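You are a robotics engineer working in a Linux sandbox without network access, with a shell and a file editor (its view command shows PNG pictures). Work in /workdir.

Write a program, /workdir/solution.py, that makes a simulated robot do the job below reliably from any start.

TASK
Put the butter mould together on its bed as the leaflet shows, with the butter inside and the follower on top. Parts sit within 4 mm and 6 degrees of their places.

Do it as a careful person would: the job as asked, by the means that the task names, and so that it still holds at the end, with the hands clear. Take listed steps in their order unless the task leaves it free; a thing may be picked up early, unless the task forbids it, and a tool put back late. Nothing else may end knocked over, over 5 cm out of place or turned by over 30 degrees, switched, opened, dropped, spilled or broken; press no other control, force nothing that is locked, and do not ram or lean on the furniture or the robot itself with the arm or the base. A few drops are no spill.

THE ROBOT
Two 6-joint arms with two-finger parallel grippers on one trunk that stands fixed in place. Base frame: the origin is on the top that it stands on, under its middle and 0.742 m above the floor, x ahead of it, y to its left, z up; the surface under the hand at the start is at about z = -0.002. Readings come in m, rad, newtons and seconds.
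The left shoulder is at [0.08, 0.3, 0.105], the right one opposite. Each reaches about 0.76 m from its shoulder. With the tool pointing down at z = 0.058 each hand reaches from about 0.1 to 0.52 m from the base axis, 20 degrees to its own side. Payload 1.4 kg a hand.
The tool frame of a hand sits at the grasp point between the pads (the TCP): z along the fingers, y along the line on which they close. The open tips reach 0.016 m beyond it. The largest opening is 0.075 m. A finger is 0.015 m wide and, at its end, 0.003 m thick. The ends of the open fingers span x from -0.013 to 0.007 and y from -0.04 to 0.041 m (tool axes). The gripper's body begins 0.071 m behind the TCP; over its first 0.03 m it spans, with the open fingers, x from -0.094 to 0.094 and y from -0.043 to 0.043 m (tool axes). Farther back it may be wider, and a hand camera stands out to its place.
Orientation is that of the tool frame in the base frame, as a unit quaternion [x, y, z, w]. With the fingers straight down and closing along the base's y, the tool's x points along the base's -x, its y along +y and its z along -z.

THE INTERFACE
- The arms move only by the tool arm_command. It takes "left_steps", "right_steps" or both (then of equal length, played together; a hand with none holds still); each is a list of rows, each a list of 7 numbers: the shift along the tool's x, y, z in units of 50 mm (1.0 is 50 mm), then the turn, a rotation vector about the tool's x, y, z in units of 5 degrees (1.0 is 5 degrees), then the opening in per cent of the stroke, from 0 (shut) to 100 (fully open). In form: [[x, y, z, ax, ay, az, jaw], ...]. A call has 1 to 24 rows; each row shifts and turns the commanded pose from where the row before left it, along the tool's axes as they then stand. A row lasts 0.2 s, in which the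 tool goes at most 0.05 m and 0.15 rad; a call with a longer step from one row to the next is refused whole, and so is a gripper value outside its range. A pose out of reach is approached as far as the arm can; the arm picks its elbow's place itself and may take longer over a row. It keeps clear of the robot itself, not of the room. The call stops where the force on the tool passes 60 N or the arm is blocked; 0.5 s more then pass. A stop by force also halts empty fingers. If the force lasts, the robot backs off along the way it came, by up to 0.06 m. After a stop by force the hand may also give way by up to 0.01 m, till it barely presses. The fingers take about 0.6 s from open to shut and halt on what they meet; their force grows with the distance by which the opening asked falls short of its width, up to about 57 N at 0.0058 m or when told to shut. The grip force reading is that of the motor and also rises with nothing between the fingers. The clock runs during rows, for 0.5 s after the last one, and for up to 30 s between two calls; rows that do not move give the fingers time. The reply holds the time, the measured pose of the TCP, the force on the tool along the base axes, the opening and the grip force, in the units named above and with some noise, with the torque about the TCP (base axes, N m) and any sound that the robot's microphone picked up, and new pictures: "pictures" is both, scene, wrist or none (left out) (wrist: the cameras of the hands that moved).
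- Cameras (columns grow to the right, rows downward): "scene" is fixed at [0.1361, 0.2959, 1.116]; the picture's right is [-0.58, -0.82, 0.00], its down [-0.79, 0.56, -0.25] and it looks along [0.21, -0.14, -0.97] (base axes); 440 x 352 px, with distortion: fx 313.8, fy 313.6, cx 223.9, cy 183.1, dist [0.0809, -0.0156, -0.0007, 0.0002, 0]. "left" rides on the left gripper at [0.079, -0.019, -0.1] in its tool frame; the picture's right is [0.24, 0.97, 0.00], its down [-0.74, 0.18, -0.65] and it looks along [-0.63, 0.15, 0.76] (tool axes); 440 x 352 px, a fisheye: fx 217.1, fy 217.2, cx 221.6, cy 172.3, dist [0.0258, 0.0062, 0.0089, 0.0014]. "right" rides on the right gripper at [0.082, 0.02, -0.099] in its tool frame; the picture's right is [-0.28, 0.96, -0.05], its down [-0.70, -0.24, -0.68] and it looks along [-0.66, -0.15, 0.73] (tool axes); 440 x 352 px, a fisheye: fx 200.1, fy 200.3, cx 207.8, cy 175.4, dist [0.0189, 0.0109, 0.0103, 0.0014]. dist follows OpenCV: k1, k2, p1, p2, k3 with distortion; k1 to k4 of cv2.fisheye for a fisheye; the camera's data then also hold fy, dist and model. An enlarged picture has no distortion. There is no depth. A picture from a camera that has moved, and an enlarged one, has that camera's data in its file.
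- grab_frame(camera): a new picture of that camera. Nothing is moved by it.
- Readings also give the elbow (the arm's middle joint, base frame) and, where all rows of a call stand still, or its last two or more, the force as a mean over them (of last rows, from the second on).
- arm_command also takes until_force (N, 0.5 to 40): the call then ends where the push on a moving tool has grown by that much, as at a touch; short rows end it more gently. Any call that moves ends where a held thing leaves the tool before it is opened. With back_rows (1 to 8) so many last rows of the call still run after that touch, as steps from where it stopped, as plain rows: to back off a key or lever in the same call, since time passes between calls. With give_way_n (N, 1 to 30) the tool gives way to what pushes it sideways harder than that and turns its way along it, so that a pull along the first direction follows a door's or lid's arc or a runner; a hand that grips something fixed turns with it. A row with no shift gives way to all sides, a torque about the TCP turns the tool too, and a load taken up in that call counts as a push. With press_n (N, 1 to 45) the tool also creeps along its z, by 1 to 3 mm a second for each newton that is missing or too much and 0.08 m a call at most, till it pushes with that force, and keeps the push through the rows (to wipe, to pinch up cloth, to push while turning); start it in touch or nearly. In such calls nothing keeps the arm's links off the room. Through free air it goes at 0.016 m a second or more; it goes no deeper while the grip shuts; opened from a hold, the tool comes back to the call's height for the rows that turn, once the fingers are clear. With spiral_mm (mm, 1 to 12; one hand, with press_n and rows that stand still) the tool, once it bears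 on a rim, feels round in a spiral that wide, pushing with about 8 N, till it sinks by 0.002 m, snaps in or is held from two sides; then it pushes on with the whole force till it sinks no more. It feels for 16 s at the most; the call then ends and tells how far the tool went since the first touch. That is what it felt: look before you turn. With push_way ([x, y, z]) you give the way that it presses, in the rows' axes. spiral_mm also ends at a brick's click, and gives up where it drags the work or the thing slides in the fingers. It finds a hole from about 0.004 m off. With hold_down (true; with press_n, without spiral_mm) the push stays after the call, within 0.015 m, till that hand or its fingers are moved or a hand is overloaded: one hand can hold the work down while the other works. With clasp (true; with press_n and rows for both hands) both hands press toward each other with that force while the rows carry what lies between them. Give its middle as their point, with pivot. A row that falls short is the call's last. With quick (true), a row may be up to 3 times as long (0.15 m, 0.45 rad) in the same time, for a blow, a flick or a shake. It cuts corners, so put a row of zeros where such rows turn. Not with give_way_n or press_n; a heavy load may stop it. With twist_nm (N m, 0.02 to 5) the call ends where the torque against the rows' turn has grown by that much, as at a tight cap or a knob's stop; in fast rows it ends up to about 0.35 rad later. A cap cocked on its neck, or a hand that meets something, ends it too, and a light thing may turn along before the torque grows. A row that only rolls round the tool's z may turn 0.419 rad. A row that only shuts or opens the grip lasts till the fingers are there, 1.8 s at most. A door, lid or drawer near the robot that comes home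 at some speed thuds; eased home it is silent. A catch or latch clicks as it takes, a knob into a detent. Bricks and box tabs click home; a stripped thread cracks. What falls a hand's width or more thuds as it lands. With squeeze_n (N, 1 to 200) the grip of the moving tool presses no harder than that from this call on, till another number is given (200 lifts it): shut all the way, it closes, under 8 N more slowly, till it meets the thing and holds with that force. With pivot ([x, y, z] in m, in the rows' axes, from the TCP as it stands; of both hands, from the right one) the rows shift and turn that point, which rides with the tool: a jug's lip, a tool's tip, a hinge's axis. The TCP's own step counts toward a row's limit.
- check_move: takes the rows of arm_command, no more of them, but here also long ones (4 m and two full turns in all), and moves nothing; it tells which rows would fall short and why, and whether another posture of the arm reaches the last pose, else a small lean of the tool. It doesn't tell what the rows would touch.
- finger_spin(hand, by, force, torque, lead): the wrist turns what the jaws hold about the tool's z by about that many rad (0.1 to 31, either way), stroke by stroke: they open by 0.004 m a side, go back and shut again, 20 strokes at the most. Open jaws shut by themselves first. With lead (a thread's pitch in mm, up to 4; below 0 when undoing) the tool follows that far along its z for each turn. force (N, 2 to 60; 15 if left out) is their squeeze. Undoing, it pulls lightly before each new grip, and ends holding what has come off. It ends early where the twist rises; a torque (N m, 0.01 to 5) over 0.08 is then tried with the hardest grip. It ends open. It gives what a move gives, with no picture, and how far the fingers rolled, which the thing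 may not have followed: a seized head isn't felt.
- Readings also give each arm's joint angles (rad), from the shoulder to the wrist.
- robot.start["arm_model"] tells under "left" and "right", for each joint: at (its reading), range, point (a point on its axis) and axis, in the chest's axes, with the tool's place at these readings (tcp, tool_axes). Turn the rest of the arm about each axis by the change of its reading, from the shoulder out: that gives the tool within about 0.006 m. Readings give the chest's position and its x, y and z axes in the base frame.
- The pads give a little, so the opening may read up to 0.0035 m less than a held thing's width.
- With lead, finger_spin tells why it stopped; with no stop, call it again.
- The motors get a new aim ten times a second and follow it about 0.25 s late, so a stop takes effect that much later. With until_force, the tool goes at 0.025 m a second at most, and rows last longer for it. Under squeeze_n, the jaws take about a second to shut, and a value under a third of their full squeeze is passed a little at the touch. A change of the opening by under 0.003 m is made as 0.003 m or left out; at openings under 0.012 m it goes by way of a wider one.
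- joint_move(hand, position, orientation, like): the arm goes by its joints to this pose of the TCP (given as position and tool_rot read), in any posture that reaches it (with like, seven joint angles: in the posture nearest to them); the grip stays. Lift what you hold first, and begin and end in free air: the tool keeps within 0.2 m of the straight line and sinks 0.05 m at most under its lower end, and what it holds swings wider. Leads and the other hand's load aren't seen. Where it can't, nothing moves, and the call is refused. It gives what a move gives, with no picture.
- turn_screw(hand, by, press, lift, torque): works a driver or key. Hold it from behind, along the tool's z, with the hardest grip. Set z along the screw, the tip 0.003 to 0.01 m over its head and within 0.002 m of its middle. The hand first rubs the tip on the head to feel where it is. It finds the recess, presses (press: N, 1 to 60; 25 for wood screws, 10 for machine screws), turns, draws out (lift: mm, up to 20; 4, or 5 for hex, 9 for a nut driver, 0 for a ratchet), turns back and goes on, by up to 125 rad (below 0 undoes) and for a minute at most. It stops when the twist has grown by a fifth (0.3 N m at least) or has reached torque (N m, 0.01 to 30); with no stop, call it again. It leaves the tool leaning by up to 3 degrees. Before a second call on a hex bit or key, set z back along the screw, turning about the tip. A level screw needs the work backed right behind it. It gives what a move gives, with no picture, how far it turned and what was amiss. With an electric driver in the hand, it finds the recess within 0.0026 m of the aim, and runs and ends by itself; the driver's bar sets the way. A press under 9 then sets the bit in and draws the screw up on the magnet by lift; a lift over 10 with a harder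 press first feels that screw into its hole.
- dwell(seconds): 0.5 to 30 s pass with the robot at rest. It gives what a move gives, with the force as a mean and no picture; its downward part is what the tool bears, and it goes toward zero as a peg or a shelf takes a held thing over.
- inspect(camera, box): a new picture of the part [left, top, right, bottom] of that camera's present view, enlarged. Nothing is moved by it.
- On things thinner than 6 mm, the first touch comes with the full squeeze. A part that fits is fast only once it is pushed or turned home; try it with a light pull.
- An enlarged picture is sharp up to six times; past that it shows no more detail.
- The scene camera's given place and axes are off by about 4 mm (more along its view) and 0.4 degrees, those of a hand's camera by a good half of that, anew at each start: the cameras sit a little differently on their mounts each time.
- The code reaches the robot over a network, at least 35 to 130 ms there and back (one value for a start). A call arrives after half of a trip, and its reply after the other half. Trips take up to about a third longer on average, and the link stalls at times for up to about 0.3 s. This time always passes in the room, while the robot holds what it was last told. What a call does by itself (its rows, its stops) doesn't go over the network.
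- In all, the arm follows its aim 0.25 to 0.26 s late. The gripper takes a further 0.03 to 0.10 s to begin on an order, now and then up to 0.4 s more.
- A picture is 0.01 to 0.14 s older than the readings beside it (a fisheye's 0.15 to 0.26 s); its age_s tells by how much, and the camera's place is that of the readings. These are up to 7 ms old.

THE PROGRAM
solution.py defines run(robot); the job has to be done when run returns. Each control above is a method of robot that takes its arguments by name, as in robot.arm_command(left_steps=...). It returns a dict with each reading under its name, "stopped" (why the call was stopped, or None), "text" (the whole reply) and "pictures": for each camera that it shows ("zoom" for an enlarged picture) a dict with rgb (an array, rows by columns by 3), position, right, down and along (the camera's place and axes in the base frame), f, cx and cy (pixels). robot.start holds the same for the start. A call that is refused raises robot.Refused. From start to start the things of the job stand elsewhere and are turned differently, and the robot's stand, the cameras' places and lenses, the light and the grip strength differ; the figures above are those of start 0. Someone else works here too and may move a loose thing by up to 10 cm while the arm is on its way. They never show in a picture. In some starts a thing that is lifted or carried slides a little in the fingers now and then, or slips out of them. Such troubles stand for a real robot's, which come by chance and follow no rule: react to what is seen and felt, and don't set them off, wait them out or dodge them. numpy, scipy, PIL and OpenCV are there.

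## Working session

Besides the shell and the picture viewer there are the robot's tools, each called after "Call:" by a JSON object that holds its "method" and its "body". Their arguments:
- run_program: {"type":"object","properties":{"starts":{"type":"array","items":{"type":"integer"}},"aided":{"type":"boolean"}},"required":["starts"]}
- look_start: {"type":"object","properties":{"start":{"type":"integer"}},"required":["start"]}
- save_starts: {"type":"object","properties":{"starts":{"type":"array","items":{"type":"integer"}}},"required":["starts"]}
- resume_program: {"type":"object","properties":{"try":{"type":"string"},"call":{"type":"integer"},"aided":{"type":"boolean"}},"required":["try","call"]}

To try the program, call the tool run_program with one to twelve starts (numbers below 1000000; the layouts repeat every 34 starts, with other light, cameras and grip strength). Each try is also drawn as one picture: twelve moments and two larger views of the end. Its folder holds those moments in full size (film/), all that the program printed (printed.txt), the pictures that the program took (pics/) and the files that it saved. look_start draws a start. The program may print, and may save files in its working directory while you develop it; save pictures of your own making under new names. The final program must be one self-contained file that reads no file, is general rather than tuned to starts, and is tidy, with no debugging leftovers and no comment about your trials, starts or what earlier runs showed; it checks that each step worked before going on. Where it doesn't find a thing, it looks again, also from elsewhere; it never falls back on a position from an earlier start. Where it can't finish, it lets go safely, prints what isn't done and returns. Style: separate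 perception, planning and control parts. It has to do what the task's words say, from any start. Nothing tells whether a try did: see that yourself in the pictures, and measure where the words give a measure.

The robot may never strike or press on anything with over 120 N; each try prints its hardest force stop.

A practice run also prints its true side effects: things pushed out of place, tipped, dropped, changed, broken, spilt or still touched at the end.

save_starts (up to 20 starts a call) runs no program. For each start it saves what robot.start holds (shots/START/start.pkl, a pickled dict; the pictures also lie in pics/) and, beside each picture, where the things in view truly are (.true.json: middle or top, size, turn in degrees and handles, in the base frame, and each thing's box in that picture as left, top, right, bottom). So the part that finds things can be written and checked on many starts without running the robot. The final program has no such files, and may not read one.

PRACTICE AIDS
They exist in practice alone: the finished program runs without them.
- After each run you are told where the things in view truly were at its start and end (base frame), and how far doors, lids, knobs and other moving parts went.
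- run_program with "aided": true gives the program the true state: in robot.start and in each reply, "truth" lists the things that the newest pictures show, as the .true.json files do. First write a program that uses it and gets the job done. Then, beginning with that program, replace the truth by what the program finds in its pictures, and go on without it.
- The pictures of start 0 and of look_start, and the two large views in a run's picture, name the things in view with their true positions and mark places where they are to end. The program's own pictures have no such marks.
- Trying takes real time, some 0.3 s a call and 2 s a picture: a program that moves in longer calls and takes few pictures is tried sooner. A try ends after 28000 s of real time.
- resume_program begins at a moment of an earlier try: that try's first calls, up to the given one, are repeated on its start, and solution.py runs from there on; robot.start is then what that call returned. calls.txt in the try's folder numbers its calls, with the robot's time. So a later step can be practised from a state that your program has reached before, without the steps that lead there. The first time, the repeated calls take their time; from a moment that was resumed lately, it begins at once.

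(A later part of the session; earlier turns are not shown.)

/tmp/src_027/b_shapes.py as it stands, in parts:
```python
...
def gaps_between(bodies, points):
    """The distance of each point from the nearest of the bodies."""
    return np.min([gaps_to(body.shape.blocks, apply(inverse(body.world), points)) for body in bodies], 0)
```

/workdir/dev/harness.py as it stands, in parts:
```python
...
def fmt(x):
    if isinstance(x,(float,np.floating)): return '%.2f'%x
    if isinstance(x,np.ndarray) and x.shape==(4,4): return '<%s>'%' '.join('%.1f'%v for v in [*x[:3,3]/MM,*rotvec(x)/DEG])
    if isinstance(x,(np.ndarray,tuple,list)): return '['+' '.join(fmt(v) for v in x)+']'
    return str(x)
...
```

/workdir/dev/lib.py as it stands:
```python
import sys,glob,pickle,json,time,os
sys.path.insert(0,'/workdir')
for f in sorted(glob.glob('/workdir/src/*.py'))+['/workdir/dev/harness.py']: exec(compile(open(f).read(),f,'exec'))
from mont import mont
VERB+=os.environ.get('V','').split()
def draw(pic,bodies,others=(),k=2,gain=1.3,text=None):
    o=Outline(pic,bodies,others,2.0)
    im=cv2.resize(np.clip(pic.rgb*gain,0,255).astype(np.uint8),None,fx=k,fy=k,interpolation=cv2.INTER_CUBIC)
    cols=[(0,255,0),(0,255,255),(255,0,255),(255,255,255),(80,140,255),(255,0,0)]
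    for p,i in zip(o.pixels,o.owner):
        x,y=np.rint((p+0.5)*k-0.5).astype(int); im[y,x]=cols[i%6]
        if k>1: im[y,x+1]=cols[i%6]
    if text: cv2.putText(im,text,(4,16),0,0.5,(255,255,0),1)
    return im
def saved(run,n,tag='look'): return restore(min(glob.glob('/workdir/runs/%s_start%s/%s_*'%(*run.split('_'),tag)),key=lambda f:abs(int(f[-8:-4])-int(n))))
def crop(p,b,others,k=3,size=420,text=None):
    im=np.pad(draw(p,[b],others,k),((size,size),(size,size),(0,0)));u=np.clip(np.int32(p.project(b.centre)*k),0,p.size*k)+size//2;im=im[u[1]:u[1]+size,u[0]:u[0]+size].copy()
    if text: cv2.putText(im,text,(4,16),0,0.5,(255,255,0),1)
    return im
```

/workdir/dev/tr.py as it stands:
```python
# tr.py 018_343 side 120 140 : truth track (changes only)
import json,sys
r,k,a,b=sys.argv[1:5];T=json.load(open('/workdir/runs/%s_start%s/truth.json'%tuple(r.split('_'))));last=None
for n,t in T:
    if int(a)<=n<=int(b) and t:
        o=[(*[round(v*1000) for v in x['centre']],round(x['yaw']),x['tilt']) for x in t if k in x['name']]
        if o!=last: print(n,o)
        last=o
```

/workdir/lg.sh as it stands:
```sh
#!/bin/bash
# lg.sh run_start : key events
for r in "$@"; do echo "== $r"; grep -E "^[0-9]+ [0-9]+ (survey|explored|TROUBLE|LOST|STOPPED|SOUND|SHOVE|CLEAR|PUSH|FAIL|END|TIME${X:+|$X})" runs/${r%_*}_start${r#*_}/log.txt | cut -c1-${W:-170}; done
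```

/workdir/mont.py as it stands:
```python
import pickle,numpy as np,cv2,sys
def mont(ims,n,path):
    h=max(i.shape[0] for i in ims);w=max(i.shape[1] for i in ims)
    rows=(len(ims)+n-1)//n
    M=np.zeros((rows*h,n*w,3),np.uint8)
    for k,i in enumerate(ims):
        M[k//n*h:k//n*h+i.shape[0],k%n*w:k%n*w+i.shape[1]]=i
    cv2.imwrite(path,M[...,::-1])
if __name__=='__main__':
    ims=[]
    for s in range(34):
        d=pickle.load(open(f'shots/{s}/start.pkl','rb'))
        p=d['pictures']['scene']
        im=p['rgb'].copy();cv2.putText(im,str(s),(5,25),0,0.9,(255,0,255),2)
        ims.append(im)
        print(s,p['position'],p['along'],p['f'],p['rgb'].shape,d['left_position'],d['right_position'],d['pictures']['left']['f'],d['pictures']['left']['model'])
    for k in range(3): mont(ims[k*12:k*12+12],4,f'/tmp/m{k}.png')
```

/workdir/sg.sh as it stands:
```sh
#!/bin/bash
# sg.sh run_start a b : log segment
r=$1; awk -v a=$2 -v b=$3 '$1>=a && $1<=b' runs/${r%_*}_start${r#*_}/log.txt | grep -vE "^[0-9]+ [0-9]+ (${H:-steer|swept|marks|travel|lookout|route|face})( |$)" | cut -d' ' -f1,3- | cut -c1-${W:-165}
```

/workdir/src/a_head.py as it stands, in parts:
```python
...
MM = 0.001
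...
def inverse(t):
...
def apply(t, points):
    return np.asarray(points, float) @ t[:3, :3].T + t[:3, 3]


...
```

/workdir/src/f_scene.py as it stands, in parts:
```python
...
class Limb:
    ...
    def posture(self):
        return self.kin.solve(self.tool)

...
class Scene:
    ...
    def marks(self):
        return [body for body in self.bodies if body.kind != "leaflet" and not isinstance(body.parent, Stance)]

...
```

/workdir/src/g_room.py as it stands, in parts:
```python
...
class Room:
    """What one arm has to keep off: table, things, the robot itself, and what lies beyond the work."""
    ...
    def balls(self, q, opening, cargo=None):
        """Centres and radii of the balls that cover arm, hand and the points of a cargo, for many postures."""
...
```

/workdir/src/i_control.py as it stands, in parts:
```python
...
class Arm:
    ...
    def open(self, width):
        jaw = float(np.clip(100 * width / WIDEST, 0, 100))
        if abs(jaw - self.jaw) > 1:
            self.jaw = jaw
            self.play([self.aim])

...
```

```bash
cd /workdir; rm -rf runs/028*/pics; X="WEED|TEXT" W=130 ./lg.sh 028_36{0,1,2,7,8,9} 028_371 | grep -vE "PUSH bar|TIME|END"; X="WEED|TEXT" W=220 ./lg.sh 028_366
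```

```text
== 028_360
46 133 survey [] 1.02
623 1398 TEXT right hand out of reach, approached as far as the arm can: row 2 (row 2: the arm would meet the robot's body; short 
623 1398 TROUBLE a pose was out of reach
== 028_361
43 186 survey [] 1.00
405 1039 TROUBLE the bar is not where it was
419 1063 LOST bar <432.9 -78.7 -5.7 0.4 -0.5 -9.6>
447 1117 explored []
== 028_362
43 165 survey [] 0.96
50 209 WEED 0 1 41.66
644 1428 STOPPED stopped in row 5 (left hand): the held thing left the tool; the commanded pose is now the measured one
644 1428 TROUBLE stopped in row 5 (left hand): the held thing left the tool; the commanded pose is now the measured one
646 1431 LOST butter <619.9 430.7 60.3 -1.5 -3.8 90.8>
677 1472 explored []
677 1476 SHOVE butter inf 4.68 left <644.6 428.6 3.5 -5.6 0.5 -66.2> <667.3 406.1 3.5 -5.2 -1.4 -25.9>
706 1515 TROUBLE the butter is not where it was
721 1533 SHOVE butter inf 3.34 left <655.3 414.4 5.4 -5.7 9.1 -36.0> <668.1 406.8 5.4 -6.9 8.0 -18.1>
728 1545 SHOVE butter inf 4.45 left <654.8 422.1 3.1 -9.4 4.5 -51.4> <683.4 404.7 3.1 -10.1 1.0 -11.2>
763 1583 TROUBLE the butter is not where it was
779 1601 LOST butter <682.3 407.1 5.4 -9.8 0.8 -11.0>
807 1632 explored []
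845 1706 WEED 67 68 72.37
== 028_367
46 164 survey [] 1.08
498 1147 STOPPED stopped in row 11 (right hand): the held thing left the tool; the commanded pose is now the measured one
498 1147 TROUBLE stopped in row 11 (right hand): the held thing left the tool; the commanded pose is now the measured one
502 1150 LOST bar <118.9 -101.0 38.3 0.6 -0.5 8.9>
533 1200 explored []
545 1231 TEXT left hand out of reach, approached as far as the arm can: row 3 (row 3: the arm would meet the robot's body; short b
545 1231 TROUBLE a pose was out of reach
570 1277 TEXT left hand out of reach, approached as far as the arm can: row 2 (row 2: the arm would meet the robot's body; short b
570 1277 TROUBLE a pose was out of reach
593 1322 TEXT left hand out of reach, approached as far as the arm can: row 3 (row 3: the arm would meet the robot's body; short b
593 1322 TROUBLE a pose was out of reach
614 1369 TEXT left hand out of reach, approached as far as the arm can: row 3 (row 3: the arm would meet the robot's body; short b
614 1369 TROUBLE a pose was out of reach
640 1419 TEXT right hand out of reach, approached as far as the arm can: row 2 (row 2: the arm would meet the robot's body; short 
640 1419 TROUBLE a pose was out of reach
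1006 2045 STOPPED stopped in row 8 (left hand): the held thing left the tool; the commanded pose is now the measured one
1006 2045 TROUBLE stopped in row 8 (left hand): the held thing left the tool; the commanded pose is now the measured one
1008 2047 LOST follower <311.9 352.3 104.0 18.1 11.3 -99.6>
1036 2079 explored []
== 028_368
43 171 survey [] 0.93
65 249 STOPPED stopped in row 10 (left hand): the held thing left the tool; the commanded pose is now the measured one
65 249 TROUBLE stopped in row 10 (left hand): the held thing left the tool; the commanded pose is now the measured one
67 252 LOST side <361.2 171.6 47.7 4.3 -19.5 -147.0>
102 313 explored []
== 028_369
43 172 survey [] 0.92
458 1047 STOPPED stopped in row 5 (left hand): the held thing left the tool; the commanded pose is now the measured one
458 1047 TROUBLE stopped in row 5 (left hand): the held thing left the tool; the commanded pose is now the measured one
460 1049 LOST bar <129.1 -176.5 31.5 0.7 -1.3 -75.8>
490 1095 explored []
563 1243 STOPPED stopped in row 16 (left hand): the held thing left the tool; the commanded pose is now the measured one
563 1243 TROUBLE stopped in row 16 (left hand): the held thing left the tool; the commanded pose is now the measured one
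565 1245 LOST bar <303.3 246.5 49.2 6.5 -3.3 10.8>
597 1291 explored []
685 1468 TEXT right hand out of reach, approached as far as the arm can: row 24 (row 24: the arm would meet the robot's body; shor
685 1468 TROUBLE a pose was out of reach
700 1491 LOST bar <128.9 -175.4 6.9 141.0 -109.1 -2.1>
728 1526 explored []
== 028_371
46 190 survey [] 0.98
600 1386 STOPPED stopped in row 20 (left hand): the held thing left the tool; the commanded pose is now the measured one
600 1386 TROUBLE stopped in row 20 (left hand): the held thing left the tool; the commanded pose is now the measured one
602 1387 LOST pin <414.9 343.8 105.0 22.2 -9.7 135.6>
630 1435 explored []
== 028_366
43 172 survey [pin] 1.06
75 236 explored []
99 295 STOPPED stopped in row 8 (left hand): the held thing left the tool; the commanded pose is now the measured one
99 295 TROUBLE stopped in row 8 (left hand): the held thing left the tool; the commanded pose is now the measured one
101 298 LOST side <347.4 243.4 75.4 2.7 -4.4 -122.2>
136 359 explored []
276 661 TROUBLE the left hand is held up
330 767 STOPPED stopped in row 5 (left hand): the held thing left the tool; the commanded pose is now the measured one
330 767 TROUBLE stopped in row 5 (left hand): the held thing left the tool; the commanded pose is now the measured one
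332 769 LOST side <141.9 -43.4 37.6 0.1 -1.4 -135.5>
358 816 explored []
601 1308 STOPPED stopped in row 5 (left hand): the held thing left the tool; the commanded pose is now the measured one
601 1308 TROUBLE stopped in row 5 (left hand): the held thing left the tool; the commanded pose is now the measured one
603 1310 LOST bar <239.7 -34.3 34.0 1.4 -2.2 -123.4>
647 1377 explored []
731 1548 TROUBLE the bar is not where it was
745 1567 LOST bar <313.2 18.7 -3.7 0.3 -0.5 134.6>
777 1605 explored []
807 1689 TEXT left hand out of reach, approached as far as the arm can: row 3 (row 3: the arm would meet the robot's body; short by 0.009 m and 0.052 rad)
807 1689 TROUBLE a pose was out of reach
810 1692 TEXT left hand out of reach, approached as far as the arm can: row 1 (row 1: the arm would meet the robot's body; short by 0.009 m and 0.0 rad)
822 1726 TEXT left hand out of reach, approached as far as the arm can: row 2 (row 2: the arm would meet the robot's body; short by 0.004 m and 0.017 rad)
822 1726 TROUBLE a pose was out of reach
825 1729 TEXT left hand out of reach, approached as far as the arm can: row 1 (row 1: the arm would meet the robot's body; short by 0.01 m and 0.0 rad)
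834 1755 TEXT left hand out of reach, approached as far as the arm can: row 2 (row 2: the arm would meet the robot's body; short by 0.004 m and 0.017 rad)
834 1755 TROUBLE a pose was out of reach
837 1759 TEXT left hand out of reach, approached as far as the arm can: row 1 (row 1: the arm would meet the robot's body; short by 0.009 m and 0.0 rad)
894 1889 TEXT left hand out of reach, approached as far as the arm can: row 3 (row 3: the arm would meet the robot's body; short by 0.01 m and 0.052 rad)
894 1889 TROUBLE a pose was out of reach
897 1892 TEXT left hand out of reach, approached as far as the arm can: row 1 (row 1: the arm would meet the robot's body; short by 0.01 m and 0.0 rad)
906 1912 TEXT left hand out of reach, approached as far as the arm can: row 3 (row 3: the arm would meet the robot's body; short by 0.01 m and 0.052 rad)
906 1912 TROUBLE a pose was out of reach
909 1915 TEXT left hand out of reach, approached as far as the arm can: row 1 (row 1: the arm would meet the robot's body; short by 0.009 m and 0.0 rad)
966 2032 TEXT left hand out of reach, approached as far as the arm can: row 3 (row 3: the arm would meet the robot's body; short by 0.01 m and 0.052 rad)
966 2032 TROUBLE a pose was out of reach
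969 2035 TEXT left hand out of reach, approached as far as the arm can: row 1 (row 1: the arm would meet the robot's body; short by 0.009 m and 0.0 rad)
980 2063 TEXT left hand out of reach, approached as far as the arm can: row 3 (row 3: the arm would meet the robot's body; short by 0.01 m and 0.052 rad)
980 2063 TROUBLE a pose was out of reach
983 2066 TEXT left hand out of reach, approached as far as the arm can: row 1 (row 1: the arm would meet the robot's body; short by 0.009 m and 0.0 rad)
992 2086 TEXT left hand out of reach, approached as far as the arm can: row 2 (row 2: the arm would meet the robot's body; short by 0.004 m and 0.017 rad)
992 2086 TROUBLE a pose was out of reach
995 2090 TEXT left hand out of reach, approached as far as the arm can: row 1 (row 1: the arm would meet the robot's body; short by 0.009 m and 0.0 rad)
997 2092 FAIL Traceback (most recent call last):
1034 2153 END <315.5 258.4 20.5 -0.0 -0.0 -127.5> 1.06 sid 0.7/0.1 end 0.0/0.0 end 0.8/0.4 sid 0.7/0.1 bar 2.4/0.4
1034 2153 TIME real 2153 wait 1678 sim 1066
```

```bash
cd /workdir && X="WEED|TEXT|placed|released" W=100 ./lg.sh 028_365 | head -36
```

```text
== 028_365
43 175 survey [] 0.96
58 236 WEED 1 2 90.72
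113 351 placed side True [-1.24 0.27 3.68] 0.88
119 363 released side [[[0.06 -0.39 0.06] 0.16]]
160 449 placed side True [-0.30 -1.25 0.91] 0.32
166 461 released side []
228 586 placed side True [-0.07 -0.12 -0.01] 0.31
234 599 released side [[[-0.21 0.40 0.08] 0.19]]
292 709 placed end True [-0.12 1.09 -0.09] 1.15
298 722 released end [[[-0.49 0.97 1.10] 1.28]]
356 849 placed end True [0.70 0.24 -0.42] 1.27
361 857 released end [[[0.42 -0.43 -0.12] 0.25]]
387 916 TEXT left hand out of reach, approached as far as the arm can: row 22 (row 22: the arm would
387 916 TROUBLE a pose was out of reach
398 939 TEXT left hand out of reach, approached as far as the arm can: row 2 (row 2: the arm would m
398 939 TROUBLE a pose was out of reach
443 1037 placed bar True [-0.91 -0.14 0.76] 1.11
448 1046 released bar [[[-30.69 -0.12 0.65] 1.86]]
448 1046 PUSH bar 30.69 left 0.50
501 1148 TROUBLE the right hand is held up
517 1178 TROUBLE the right hand is held up
552 1246 placed bar False [-94.08 -9.79 -4.36] 4.70
561 1265 TROUBLE the right hand is held up
583 1318 placed bar True [-0.55 1.97 2.78] 0.52
587 1324 released bar []
594 1343 TROUBLE the bar is not where it was
608 1365 LOST bar <281.4 -106.6 -3.6 -0.0 -1.6 -106.9>
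636 1404 explored []
693 1511 placed bar True [-1.86 -0.88 0.46] 1.15
698 1521 released bar [[[-30.64 -2.40 0.19] 6.28]]
709 1548 LOST side <248.3 175.4 11.7 -0.3 0.8 -122.5>
719 1568 LOST bar <273.8 252.0 40.5 -0.4 0.4 -32.0>
747 1594 WEED 37 38 29.25
747 1608 explored [bar]
776 1650 explored [bar]
```

```bash
cd /workdir && H="steer|swept|marks|travel|lookout|route|face|aim|shut" W=150 ./sg.sh 028_365 636 710 | sed 's/\] \[[^]]*\] \[/] [/; s/ hand \[.*//' ; python dev/tr.py 028_365 "long mould side" 440 720; python dev/tr.py 028_365 "tie bar" 660 720
```

```text
636 net bar 4.50[242.13 -219.85 8.24] 3.66[244.54 -211.99 9.45] 3.49[245.07 -215.17 4.82] 3.47[245.84 -207.47 16.62]
636 found bar 3.01
636 muster block 0.52 490
636 muster pin 0.36 270
636 muster bar 0.47 731
636 explored []
636 LEG bar right 4.95 <0.0 -3.7 29.2 -116.4 116.4 20.5> <257.1 -167.3 -3.4 0.6 -0.9 -105.8> <164.8 135.6 40.4 0.0 0.0 -32.8>
641 look bar  2 0.71 603 0.74 1.00 all 0.68 body [2.34 3.84 -2.65 0.47 -1.79 -1.75]
644 glide [0.82 0.58 0.91 -0.00 -0.31 -0.24] [-0.80 -0.50 -0.90]
646 look bar  2 0.69 619 0.69 1.00 all 0.67 body [-0.39 -2.24 1.79 -0.26 0.76 0.51]
651 glide [0.40 -0.30 -1.74 -0.16 0.06 0.20] [-1.20 0.70 6.90]
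654 glide [-3.21 -0.36 3.10 -0.21 0.67 0.42] [0.40 -0.40 -1.00]
656 look bar held 2 0.69 566 0.91 0.97 all 0.67 body [2.27 2.44 -0.11 0.26 -0.08 -1.10]
656 BRING False 3.16 <-0.5 -4.8 31.6 -117.8 114.7 20.6> <164.8 135.6 40.4 0.0 0.0 -32.8>
661 look bar held 3 0.59 603 0.85 0.97 all 0.49 body [-0.09 -0.91 0.62 -1.10 0.18 0.38]
661 follow side 0.18 672 [-2.50 -3.47 -0.14 27.62 0.61 -0.39]
661 follow end 0.53 152 [2.17 -0.41 -0.29 -0.22 0.18 12.30]
661 follow bar 0.23 119 [-6.36 -7.71 -0.07 -0.00 0.02 -0.12]
662 glide [0.81 1.54 -0.38 0.32 -0.07 0.03] [0.40 0.40 0.60]
666 glide [-0.70 0.64 -0.45 0.09 0.18 0.12] [0.40 -0.40 -0.30]
669 look bar held 3 0.56 610 0.80 0.97 all 0.50 body [0.43 -0.05 0.04 0.26 0.09 0.21]
669 follow side 0.15 652 [1.52 -12.56 0.29 18.77 -0.81 -0.05]
669 follow bar 0.31 94 [-6.30 -7.55 -0.13 0.00 -0.01 -0.22]
674 glide [-0.16 -0.19 -1.05 0.13 -0.02 0.24] [0.30 -0.30 -1.70]
675 ease 1 3 [-0.12 -0.64 1.96 0.11 -0.04 -0.04] [0.00 0.80 0.20]
676 ease 2 3 [-0.48 -0.79 -0.62 -0.03 -0.15 -0.09] [0.20 0.80 0.40]
677 ease 3 3 [-0.34 0.06 0.09 -0.03 -0.07 0.06] [0.40 1.20 0.30]
678 ease 1 6 [1.01 -1.12 -0.11 0.05 0.00 0.09] [-1.00 -1.70 -0.70]
679 ease 2 6 [0.06 0.09 -0.11 -0.07 0.23 0.03] [-0.50 -1.10 -0.90]
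680 ease 3 6 [0.01 0.90 -0.52 0.07 -0.07 0.18] [0.40 -0.30 -0.50]
681 ease 4 6 [0.46 0.51 1.08 0.13 -0.12 -0.06] [-0.20 0.50 0.10]
682 ease 5 6 [0.51 0.32 -0.12 0.01 0.10 -0.12] [-0.40 -0.50 -0.30]
684 ease 6 6 [-0.04 0.43 0.28 0.11 -0.09 -0.05] [0.30 0.30 -0.10]
685 ease 1 3 [-1.38 -0.53 0.28 0.02 -0.07 -0.08] [0.30 0.40 -1.10]
686 ease 2 3 [-0.11 -0.79 -0.72 -0.20 0.15 0.01] [0.10 1.30 0.60]
689 ease 3 3 [-0.34 0.16 -0.32 -0.08 0.03 -0.01] [0.70 0.70 0.30]
693 look bar held 3 0.45 543 0.52 0.77 all 0.51 body [-0.65 -0.10 0.08 1.13 -0.28 -0.14]
693 follow side 0.08 388 [7.08 -1.91 0.24 4.91 -0.59 -0.60]
693 follow bar 0.11 74 [-2.71 1.80 0.06 -0.14 0.08 -1.08]
693 placed bar True [-1.86 -0.88 0.46] 1.15
695 glide [-0.70 -0.36 1.06 0.39 -0.22 -0.14] [0.30 -0.40 0.10]
698 look bar  3 0.50 575 0.64 0.80 all 0.53 body [0.19 -1.99 -2.36 4.87 -0.99 1.52]
698 follow side 0.12 513 [-2.04 1.41 -0.10 4.81 -0.23 -3.77]
698 follow bar 0.11 132 [-10.83 -10.56 -0.64 0.04 -0.18 3.38]
698 released bar [[[-30.64 -2.40 0.19] 6.28]]
705 look side  4 0.18 899 0.50 0.89 all 0.46 body [-0.03 3.88 -5.53 -2.05 1.20 -0.23]
709 look side  4 0.20 1163 0.36 0.97 all 0.45 body [3.60 2.28 1.26 -4.20 0.77 -0.15]
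709 LOST side <248.3 175.4 11.7 -0.3 0.8 -122.5>
440 [(245, 179, 44, -123, 0), (304, 140, 43, 57, 0)]
444 [(245, 179, 43, -123, 0), (304, 140, 43, 57, 0)]
548 [(245, 178, 44, -123, 2), (304, 140, 43, 57, 0)]
553 [(245, 178, 43, -123, 0), (304, 140, 43, 57, 0)]
566 [(245, 178, 44, -123, 2), (304, 140, 43, 57, 0)]
570 [(156, 198, 29, -102, 119), (304, 141, 43, 57, 0)]
591 [(152, 195, 27, -109, 112), (304, 141, 43, 57, 0)]
610 [(153, 195, 27, -109, 109), (304, 141, 43, 57, 0)]
637 [(152, 196, 27, -109, 111), (304, 141, 43, 57, 0)]
687 [(152, 196, 27, -109, 111), (304, 140, 43, 57, 0)]
660 [(128, 157, 62, -122, 6), (157, 275, 64, -110, 111)]
662 [(128, 158, 61, -122, 6), (157, 275, 64, -110, 111)]
663 [(131, 155, 60, -121, 6), (157, 275, 64, -110, 111)]
664 [(137, 154, 60, -122, 6), (157, 275, 64, -110, 111)]
665 [(138, 153, 57, -122, 5), (157, 275, 64, -110, 111)]
666 [(137, 154, 60, -122, 6), (157, 275, 64, -110, 111)]
670 [(137, 155, 60, -122, 5), (157, 275, 64, -110, 111)]
671 [(137, 156, 60, -122, 5), (157, 275, 64, -110, 111)]
672 [(137, 155, 60, -122, 5), (157, 275, 64, -110, 111)]
673 [(135, 154, 60, -122, 6), (157, 275, 64, -110, 111)]
674 [(135, 154, 60, -122, 5), (157, 275, 64, -110, 111)]
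675 [(141, 151, 57, -122, 5), (157, 275, 64, -110, 111)]
676 [(148, 147, 59, -122, 6), (157, 275, 64, -110, 111)]
677 [(154, 142, 58, -122, 5), (157, 275, 64, -110, 111)]
678 [(159, 139, 57, -122, 5), (157, 275, 64, -110, 111)]
679 [(166, 134, 56, -122, 4), (157, 275, 64, -110, 111)]
680 [(172, 129, 56, -122, 3), (157, 275, 64, -110, 111)]
681 [(178, 126, 53, -122, 2), (157, 275, 64, -110, 111)]
682 [(184, 122, 54, -122, 1), (157, 275, 64, -110, 111)]
683 [(191, 119, 54, -122, 1), (157, 275, 64, -110, 111)]
684 [(191, 118, 53, -122, 1), (157, 275, 64, -110, 111)]
685 [(197, 115, 53, -122, 1), (157, 275, 64, -110, 111)]
686 [(201, 113, 54, -122, 1), (157, 275, 64, -110, 111)]
687 [(204, 110, 53, -122, 0), (157, 275, 64, -110, 111)]
688 [(204, 109, 54, -122, 1), (157, 275, 64, -110, 111)]
689 [(205, 109, 53, -122, 1), (157, 275, 64, -110, 111)]
694 [(205, 108, 52, -121, 5), (157, 275, 64, -110, 111)]
```

View /workdir/runs/028_start365/film.png

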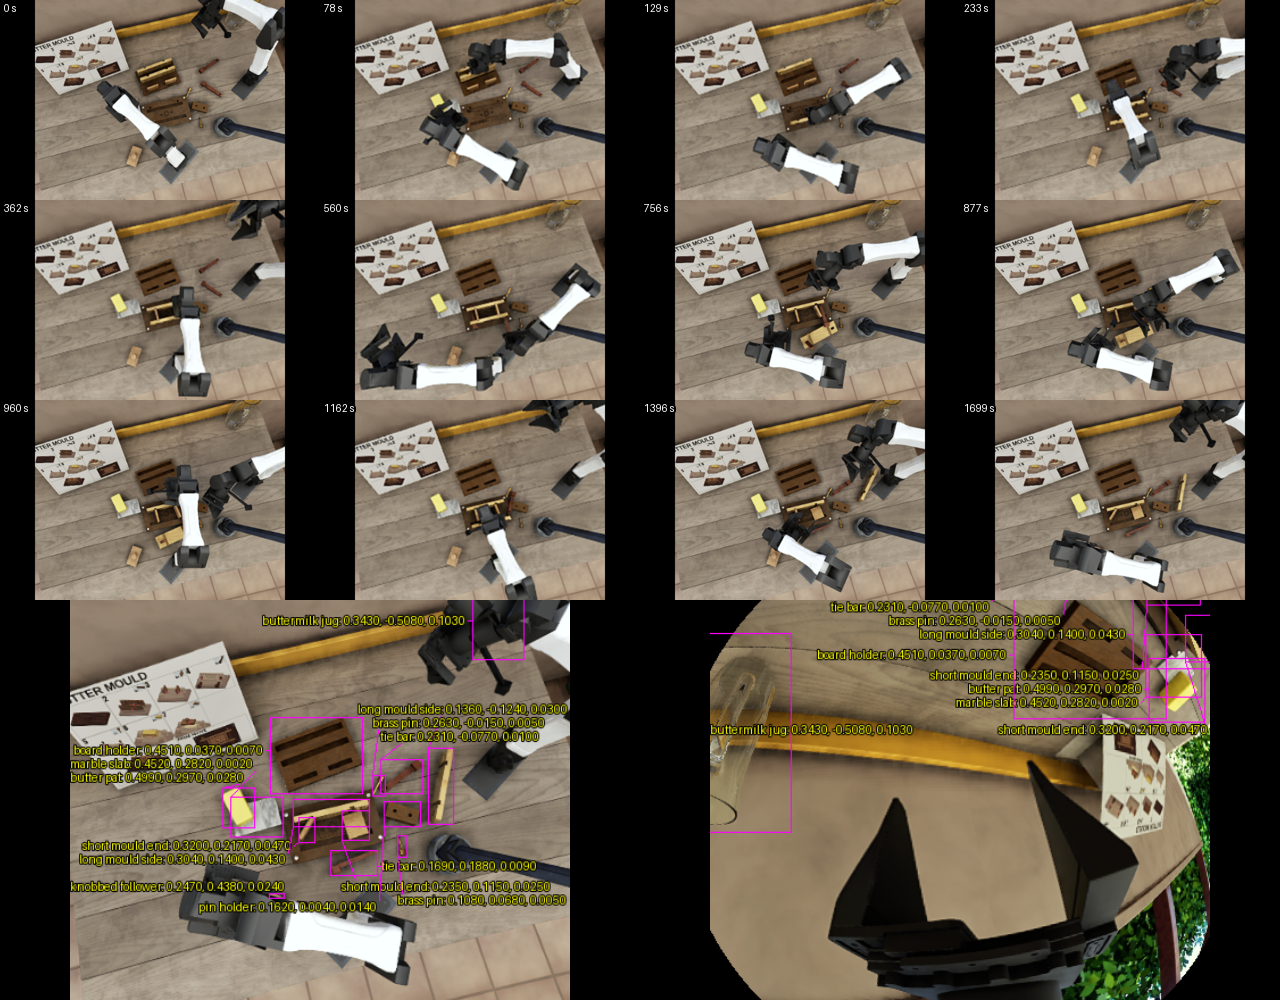

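```bash
cd /workdir && cat > sh.sh <<'EOF'
#!/bin/bash
H=${H:-"steer|swept|marks|travel|lookout|route|face|aim|shut"} W=${W:-150} ./sg.sh "$@" | sed -E '/(glide|ease)/ s/\] \[[^]]*\] \[/] [/; s/ hand \[.*//; s/([0-9]\.[0-9])[0-9]([] ])/\1\2/5g'
EOF
chmod +x sh.sh; ./sh.sh 028_365 470 572; cat dev/h_chk.py; sed -n '/^class Figure/,/def arm_balls/p' src/c_kit.py
```

```text
471 look bar  4 0.44 585 0.76 0.63 all 0.57 body [0.6 0.1 -0.6 -1.2 1.0 -0.5]
471 pushed [-2.49 0.98 -0.06 -1.10 0.8 -0.4]
471 LEG bar right 2.60 <0.0 -4.9 28.5 -110.4 110.4 29.6> <300.1 -167.4 -4.3 -0.4 -1.4 -101.7> <164.8 135.6 40.4 0.0 0.0 -32.8>
477 look bar  2 0.71 591 0.49 1.00 all 0.67 body [0.6 6.3 -2.8 0.7 -1.0 -2.7]
479 glide [0.81 -0.77 -0.24 -0.22 -0.1 0.2] [0.1 1.7 0.3]
481 look bar  2 0.68 618 0.45 1.00 all 0.67 body [-0.1 -1.0 1.1 -0.0 0.6 0.1]
486 glide [-1.59 -1.41 -3.78 -0.27 0.7 -0.2] [-2.0 0.9 10.3]
490 glide [0.17 -0.36 1.11 -0.27 -0.2 0.0] [-0.4 0.6 0.4]
492 look bar held 2 0.70 586 0.90 0.99 all 0.67 body [-0.1 -0.9 1.4 -0.5 0.2 -0.4]
492 BRING False 1.06 <-2.1 -3.6 31.6 -110.2 109.1 30.9> <176.1 128.3 40.4 0.0 0.0 -32.8>
496 look bar held 3 0.60 622 0.65 0.99 all 0.55 body [-1.6 -4.1 2.0 -1.9 0.5 1.1]
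501 glide [0.59 -3.69 -11.70 -2.42 -0.0 -0.0] [-0.3 -1.9 7.2]
501 TROUBLE the right hand is held up
508 look bar held 3 0.60 749 0.51 0.99 all 0.55 body [-0.1 -0.5 0.3 -0.0 0.0 -0.0]
508 BRING False 3.34 <-0.7 0.1 29.2 -107.7 108.4 31.5> <176.1 128.3 40.4 0.0 0.0 -32.8>
512 look bar held 3 0.60 633 0.53 0.99 all 0.55 body [0.0 -0.0 0.0 -0.0 0.0 0.0]
517 glide [1.79 -3.84 -11.74 -1.91 0.0 -0.0] [-2.4 -2.2 13.0]
517 TROUBLE the right hand is held up
524 look bar held 3 0.60 746 0.55 0.99 all 0.55 body [-0.0 -0.1 0.0 -0.5 -0.0 -0.2]
524 BRING False 4.97 <-0.7 0.1 29.1 -107.5 107.9 32.1> <176.1 128.3 40.4 0.0 0.0 -32.8>
528 look bar held 3 0.60 617 0.61 0.99 all 0.55 body [0.0 0.2 -0.1 -0.0 -0.0 -0.1]
533 glide [0.92 -4.04 -0.84 -0.87 -0.2 -0.2] [-0.8 1.2 2.6]
538 glide [1.85 -6.23 -0.33 -1.44 -0.1 0.0] [-1.8 0.5 3.2]
541 look bar held 3 0.60 596 0.56 0.99 all 0.55 body [-0.0 -0.1 0.1 -0.0 -0.0 -0.0]
546 glide [2.27 -5.84 -0.19 -1.24 -0.2 -0.0] [-2.3 -0.1 4.7]
547 ease 1 3 [1.75 -7.19 -0.61 -1.65 -0.3 -0.0] [-2.0 1.8 3.5]
548 wiggle [5.65 5.51 20.99 2.91 -0.9 -0.2] [-2.1 1.2 0.2]
552 look bar held 3 0.58 717 0.56 0.99 all 0.55 body [0.0 0.1 -0.0 0.3 -0.3 -0.1]
552 placed bar False [-94.08 -9.79 -4.36] 4.70
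553 glide [-3.50 13.85 20.44 4.74 -0.1 0.6] [0.6 -2.1 -0.7]
556 look bar held 3 0.56 646 0.56 0.99 all 0.52 body [0.0 0.2 -0.1 0.0 -0.0 -0.0]
561 glide [-0.82 11.68 16.52 4.51 -0.1 0.0] [1.9 -0.4 0.5]
561 TROUBLE the right hand is held up
566 glide [0.98 3.40 6.68 1.76 -0.4 -0.0] [-0.1 -1.2 -0.9]
569 look bar held 3 0.57 720 0.76 0.99 all 0.56 body [-0.0 -0.2 0.0 -0.0 0.0 0.0]
569 BRING False 0.32 <-0.7 -0.1 29.2 -108.0 108.0 32.5> <274.3 -106.7 -2.5 -0.0 -0.0 -105.0>
572 look bar held 2 0.71 539 0.79 0.99 all 0.67 body [0.1 1.8 -1.4 1.4 1.5 -2.7]
H=job.hands;out=[];rng=np.random.default_rng(1);stand=robot_stand()
for hand in HANDS:
    limb=H.limbs[hand];arm=H.arms[limb];kin=limb.kin;fig=limb.figure
    q=rng.uniform(kin.LOW+.06,kin.HIGH-.06,(400000,6));T=kin.forward(q);r=norm((T[:,:3,3]-kin.foot)[:,:2])
    ok=(T[:,2,3]>0)&(T[:,2,3]<0.12)&(T[:,2,2]<-0.3)&(abs(q[:,0])<1.9)&(T[:,0,3]>0)&((r<0.22)|(norm(T[:,:2,3])<0.2)|(rng.random(len(q))<0.05))
    hb=fig.hand_balls(0.04);n=0
    for qq,TT in zip(q[ok],T[ok]):
        c,rad=fig.arm_balls(qq);h=apply(TT,hb[:,:3])
        g1=(gaps_between(stand,np.vstack([c[1:],h]))-np.append(rad[1:],hb[:,3])).min()
        own=(cdist(h,c[:6])-hb[:,3:]-rad[:6]).min()
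        if g1<-0.005 or own<-0.015 or (h[:,2]-hb[:,3]).min()<-0.01: continue
        P=kin.forward(np.linspace(kin.solve(arm.aim),qq,9))
        rows=[[*map(float,s),100.] for s in twist_between(P[:-1],P[1:])/arm.ROW_UNITS]
        try: rep=REC.check_move(**{hand+'_steps':rows})
        except REC.Refused as e: rep={'text':'REFUSED '+str(e)}
        out.append((hand,qq,g1,own,{k:v for k,v in rep.items() if k not in('truth','pictures')}));n+=1
        if n>=250: break
pickle.dump(out,open('chk.pkl','wb'))
class Figure:
    """The bulk of one arm: solids that hide things from a camera, and balls that keep it off them."""

    FINGER = np.array([(16, -3, 7, 3), (-15, -29, 10, 7.5), (-37, -49, 12, 17), (-48, -66, 13, 22),
                       (-54, -90, 13, 24), (-71, -92, 13, 24)], float)     # z, least x, most x, thickness
    FINGER_EDGES = np.array([[(-1.4, -0.05, 15.8), (-5, -0.3, 13), (-16.1, -0.35, 0), (-33.9, 0.8, -20), (-48.9, 1.8, -37)],
                             [(6.2, 0.3, 15.9), (8.5, 2.0, 12), (7.7, 4.55, 0), (8.3, 7.1, -15), (8.1, 13.8, -30)]])
    PALM = robot_shape([(-100, 12), (-45, 45), (-92, -62)], [(-75, -13), (-31, 31), (-200, -92)])
    LINKS = [robot_shape([(-33, 33), (-38, 38), (-35, 295)]),
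             robot_shape([(-92, -28), (-32, 32), (0, 280)], [(-92, 38), (-48, 48), (-38, 75)]),
             robot_shape([(-92, 36), (-38, 38), (-112, 35)])]
    CAMERA = robot_shape([(-16, 16), (-16, 16), (-20, 14)])

    def __init__(self, hand, mount):
        self.kin, self.mount = Kinematics(hand), mount
        self.fingers = {sign: self.finger(sign) for sign in (-1, 1)}
        self.gloves = {sign: self.glove(sign) for sign in (-1, 1)}
        self.stalk = Shape()
        ends = np.array([(-20, 0, -120), mount[:3, 3] / MM - (0, 0, 5)])
        self.stalk.solid([end + (0, y, z) for end in ends for y in (-7, 7) for z in (-7, 7)], ROBOT, False)
        self.stalk.finish()

    @classmethod
    def finger(cls, sign):
        """The part of a finger by whose outline its own camera finds its place."""
        shape, edges = Shape(1.0, 1.0), cls.FINGER_EDGES * (1, sign, 1)
        shape.line(*edges[:, 0])
        for i in range(edges.shape[1] - 1):
            inner, outer = edges[:, i:i + 2]
            shape.solid([*inner, *outer, *(outer * (1, 0.1, 1))], ROBOT, False)
            shape.line(*inner)
            shape.line(*outer)
        return shape.finish()

    @classmethod
    def glove(cls, sign):
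        shape = Shape()
        for upper, lower in zip(cls.FINGER, cls.FINGER[1:]):
            shape.solid([(x, sign * y, z + 0.5) for z, x0, x1, thick in (upper, lower)
                         for x in (x0 - 1, x1) for y in (-0.4, thick + 0.5)], ROBOT, False)
        return shape.finish()

    def link_poses(self, q):
        q = np.asarray(q, float)
        points = self.kin.chain(q)[0]
        out = np.zeros(q.shape[:-1] + (3, 4, 4))
        out[..., :3, :3] = axis_turns(2, q[..., :1]) @ axis_turns(1, np.cumsum(q[..., 1:4], -1))
        out[..., :3, 3], out[..., 3, 3] = points[..., [0, 1, 3], :], 1
        return out

    def hand_balls(self, opening):
        """Centres (tool frame) and radii of balls that cover the hand, with some room to spare."""
        balls = []
        for z in (14.5, 10, 4, -4, -14, -26, -38, -50, -62):
            x0, x1, thick = (np.interp(-z, -self.FINGER[:, 0], self.FINGER[:, i]) for i in (1, 2, 3))
            r = thick / 2
            for x in np.linspace(x0 + r, x1 - r, int((x1 - x0) / max(thick, 9)) + 1):
                balls += [(x, sign * (opening / MM / 2 + r), z, r + (15 - z) * 0.07) for sign in (-1, 1)]
        balls += [(x, y, -80, 22) for x in (-84, -44, -4) for y in (-29, 0, 29)]
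        balls += [(-50, 0, -112, 45), (-44, 0, -140, 40), (-44, 0, -170, 45)]
        camera = self.mount[:3, 3] / MM
        balls += [(*camera, 25), (*(0.65 * camera + (-7, 0, -45)), 14), (*(0.35 * camera + (-13, 0, -80)), 14)]
        return np.array(balls) * MM

    def arm_balls(self, q):
```

```bash
cd /workdir && grep -E "^(49|50)[0-9] [0-9]+ lookout" runs/028_start365/log.txt; cat > /tmp/v.py <<'EOF'
exec(open('/workdir/dev/lib.py').read())
ims=[]
for n in (496,541):
    S,b,l,d,P=saved('028_365',n);o=S.cameras.limbs['left'];print(fmt(l.tool),l.posture,o.posture)
    c,r=Room(S,l).balls(l.posture[None],l.stance.opening,l.cargo);c=c[0]
    for B in S.cameras.stand+S.marks():
        g=gaps_between([B],c)-r;g[0]=1
        if g.min()<0.03: print(' ',B.kind,fmt(B.centre),g.argmin(),len(g),'%.1f'%(g.min()/MM),fmt(apply(inverse(l.tool),c[g.argmin()])/MM))
    c2,r2=Room(S,o).balls(o.posture[None],.075);D=cdist(c,c2[0])-r[:,None]-r2;print('  other',np.unravel_index(D.argmin(),D.shape),D.min())
    ims+=[draw(p,[b],S.bodies,1) for p in P]
mont(ims,3,'/tmp/a.png')
EOF
OMP_NUM_THREADS=1 python /tmp/v.py; ls runs/*/chk.pkl
```

```text
492 1124 lookout left 0 0.15 [0.77 0.29 1.22 0.75 0.79 -1.01]
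508 1159 lookout left 0 0.15 [0.77 0.29 1.22 0.75 0.79 -1.01]
<81.0 191.8 83.6 -72.3 131.9 22.8> [1.58 0.55 1.33 0.75 0.28 0.5 ] [ 0.77  0.29  1.22  0.75  0.79 -1.01]
  robot [0.06 0.30 0.06] 61 125 19.3 [-62.67 22.23 -50.00]
  side [0.25 0.18 0.04] 124 125 18.1 [1.07 -124.01 22.89]
  end [0.25 0.11 0.05] 124 125 28.8 [1.07 -124.01 22.89]
  other (np.int64(69), np.int64(0)) 0.03508918909442148
<91.7 187.1 82.1 -69.4 132.1 28.6> [1.54 0.47 1.48 0.61 0.23 0.51] [ 0.76  0.29  1.22  0.75  0.79 -1.01]
  robot [0.06 0.30 0.06] 61 125 28.3 [-62.67 22.13 -50.00]
  bed [0.28 0.16 0.01] 111 125 21.6 [23.55 -122.24 20.94]
  side [0.25 0.18 0.04] 124 125 9.8 [2.81 -122.28 21.03]
  end [0.25 0.11 0.05] 124 125 21.1 [2.81 -122.28 21.03]
  other (np.int64(69), np.int64(0)) 0.04674868464768009
runs/023_start342/chk.pkl
```

View /tmp/a.png

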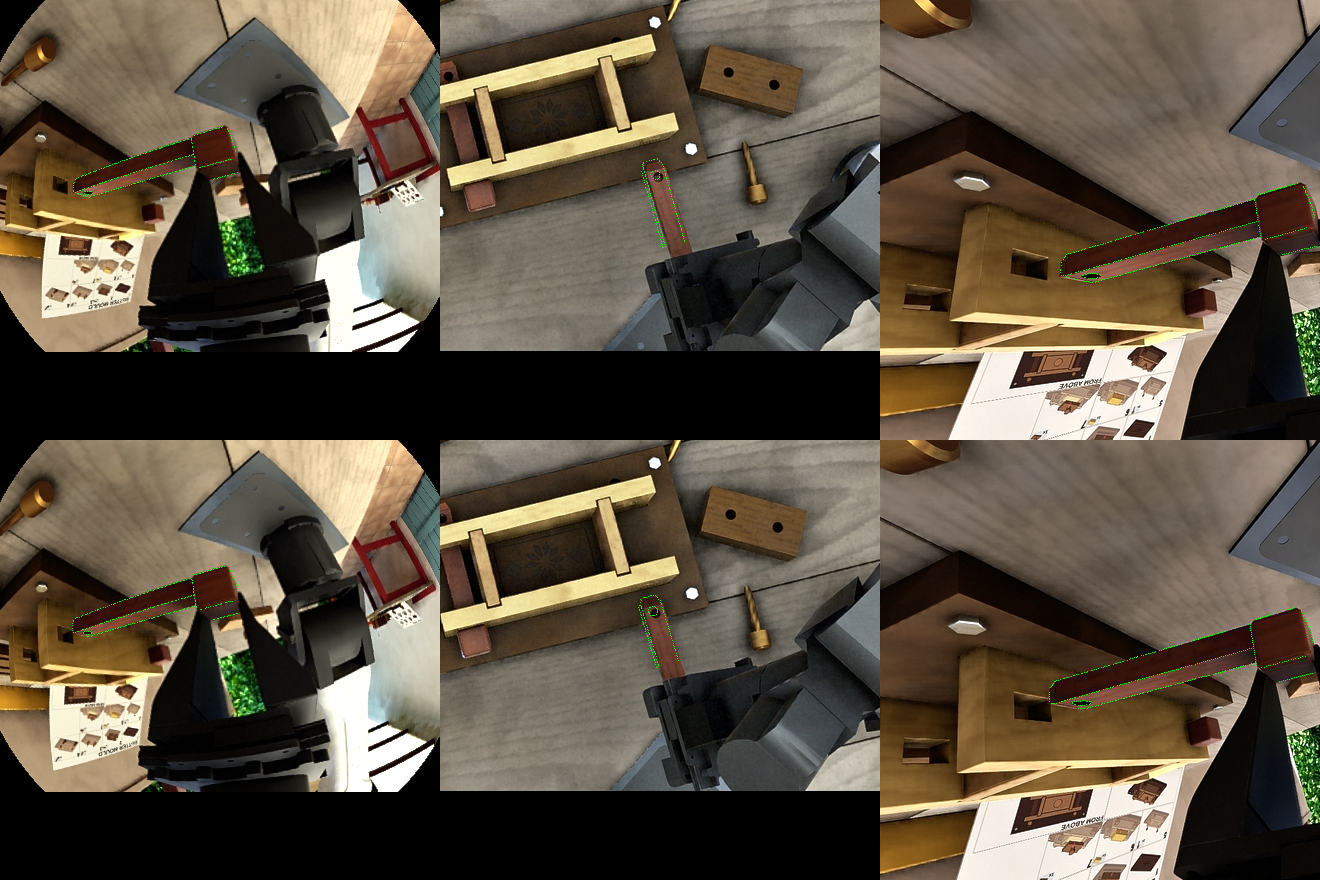

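```bash
cd /workdir && wc -l src/*.py && ls dev && ls runs | tail -20 && df -h . | tail -1
```

```text
   196 src/a_head.py
   236 src/b_shapes.py
   219 src/c_kit.py
   265 src/d_vision.py
   367 src/e_search.py
   541 src/f_scene.py
   168 src/g_room.py
   501 src/h_route.py
   166 src/i_control.py
   390 src/j_job.py
  3049 total
a4.py
ba.py
basic.py
cal.pkl
cal2.py
det.py
det2.py
e1.py
e2.py
e3.py
e4.py
ed.py
fall.py
fingers.py
fric.py
gp.py
h_chk.py
h_drop.py
h_fric.py
h_sag.py
h_short.py
harness.py
hue.py
lib.py
look.py
lostv.py
main.py
mem.py
mksv.py
mon.sh
pinb.py
pinfit.py
pins.py
plan.py
pshapes.py
rect.py
replay.py
stat.py
stuck.py
syn.py
top.py
tr.py
wat.py
why.py
025_start347
026_start354
026_start357
027_start349
027_start351
027_start352
027_start353
027_start355
027_start356
027_start358
027_start359
028_start360
028_start361
028_start362
028_start365
028_start366
028_start367
028_start368
028_start369
028_start371
/dev/vda        252G   23G   59G  29% /
```

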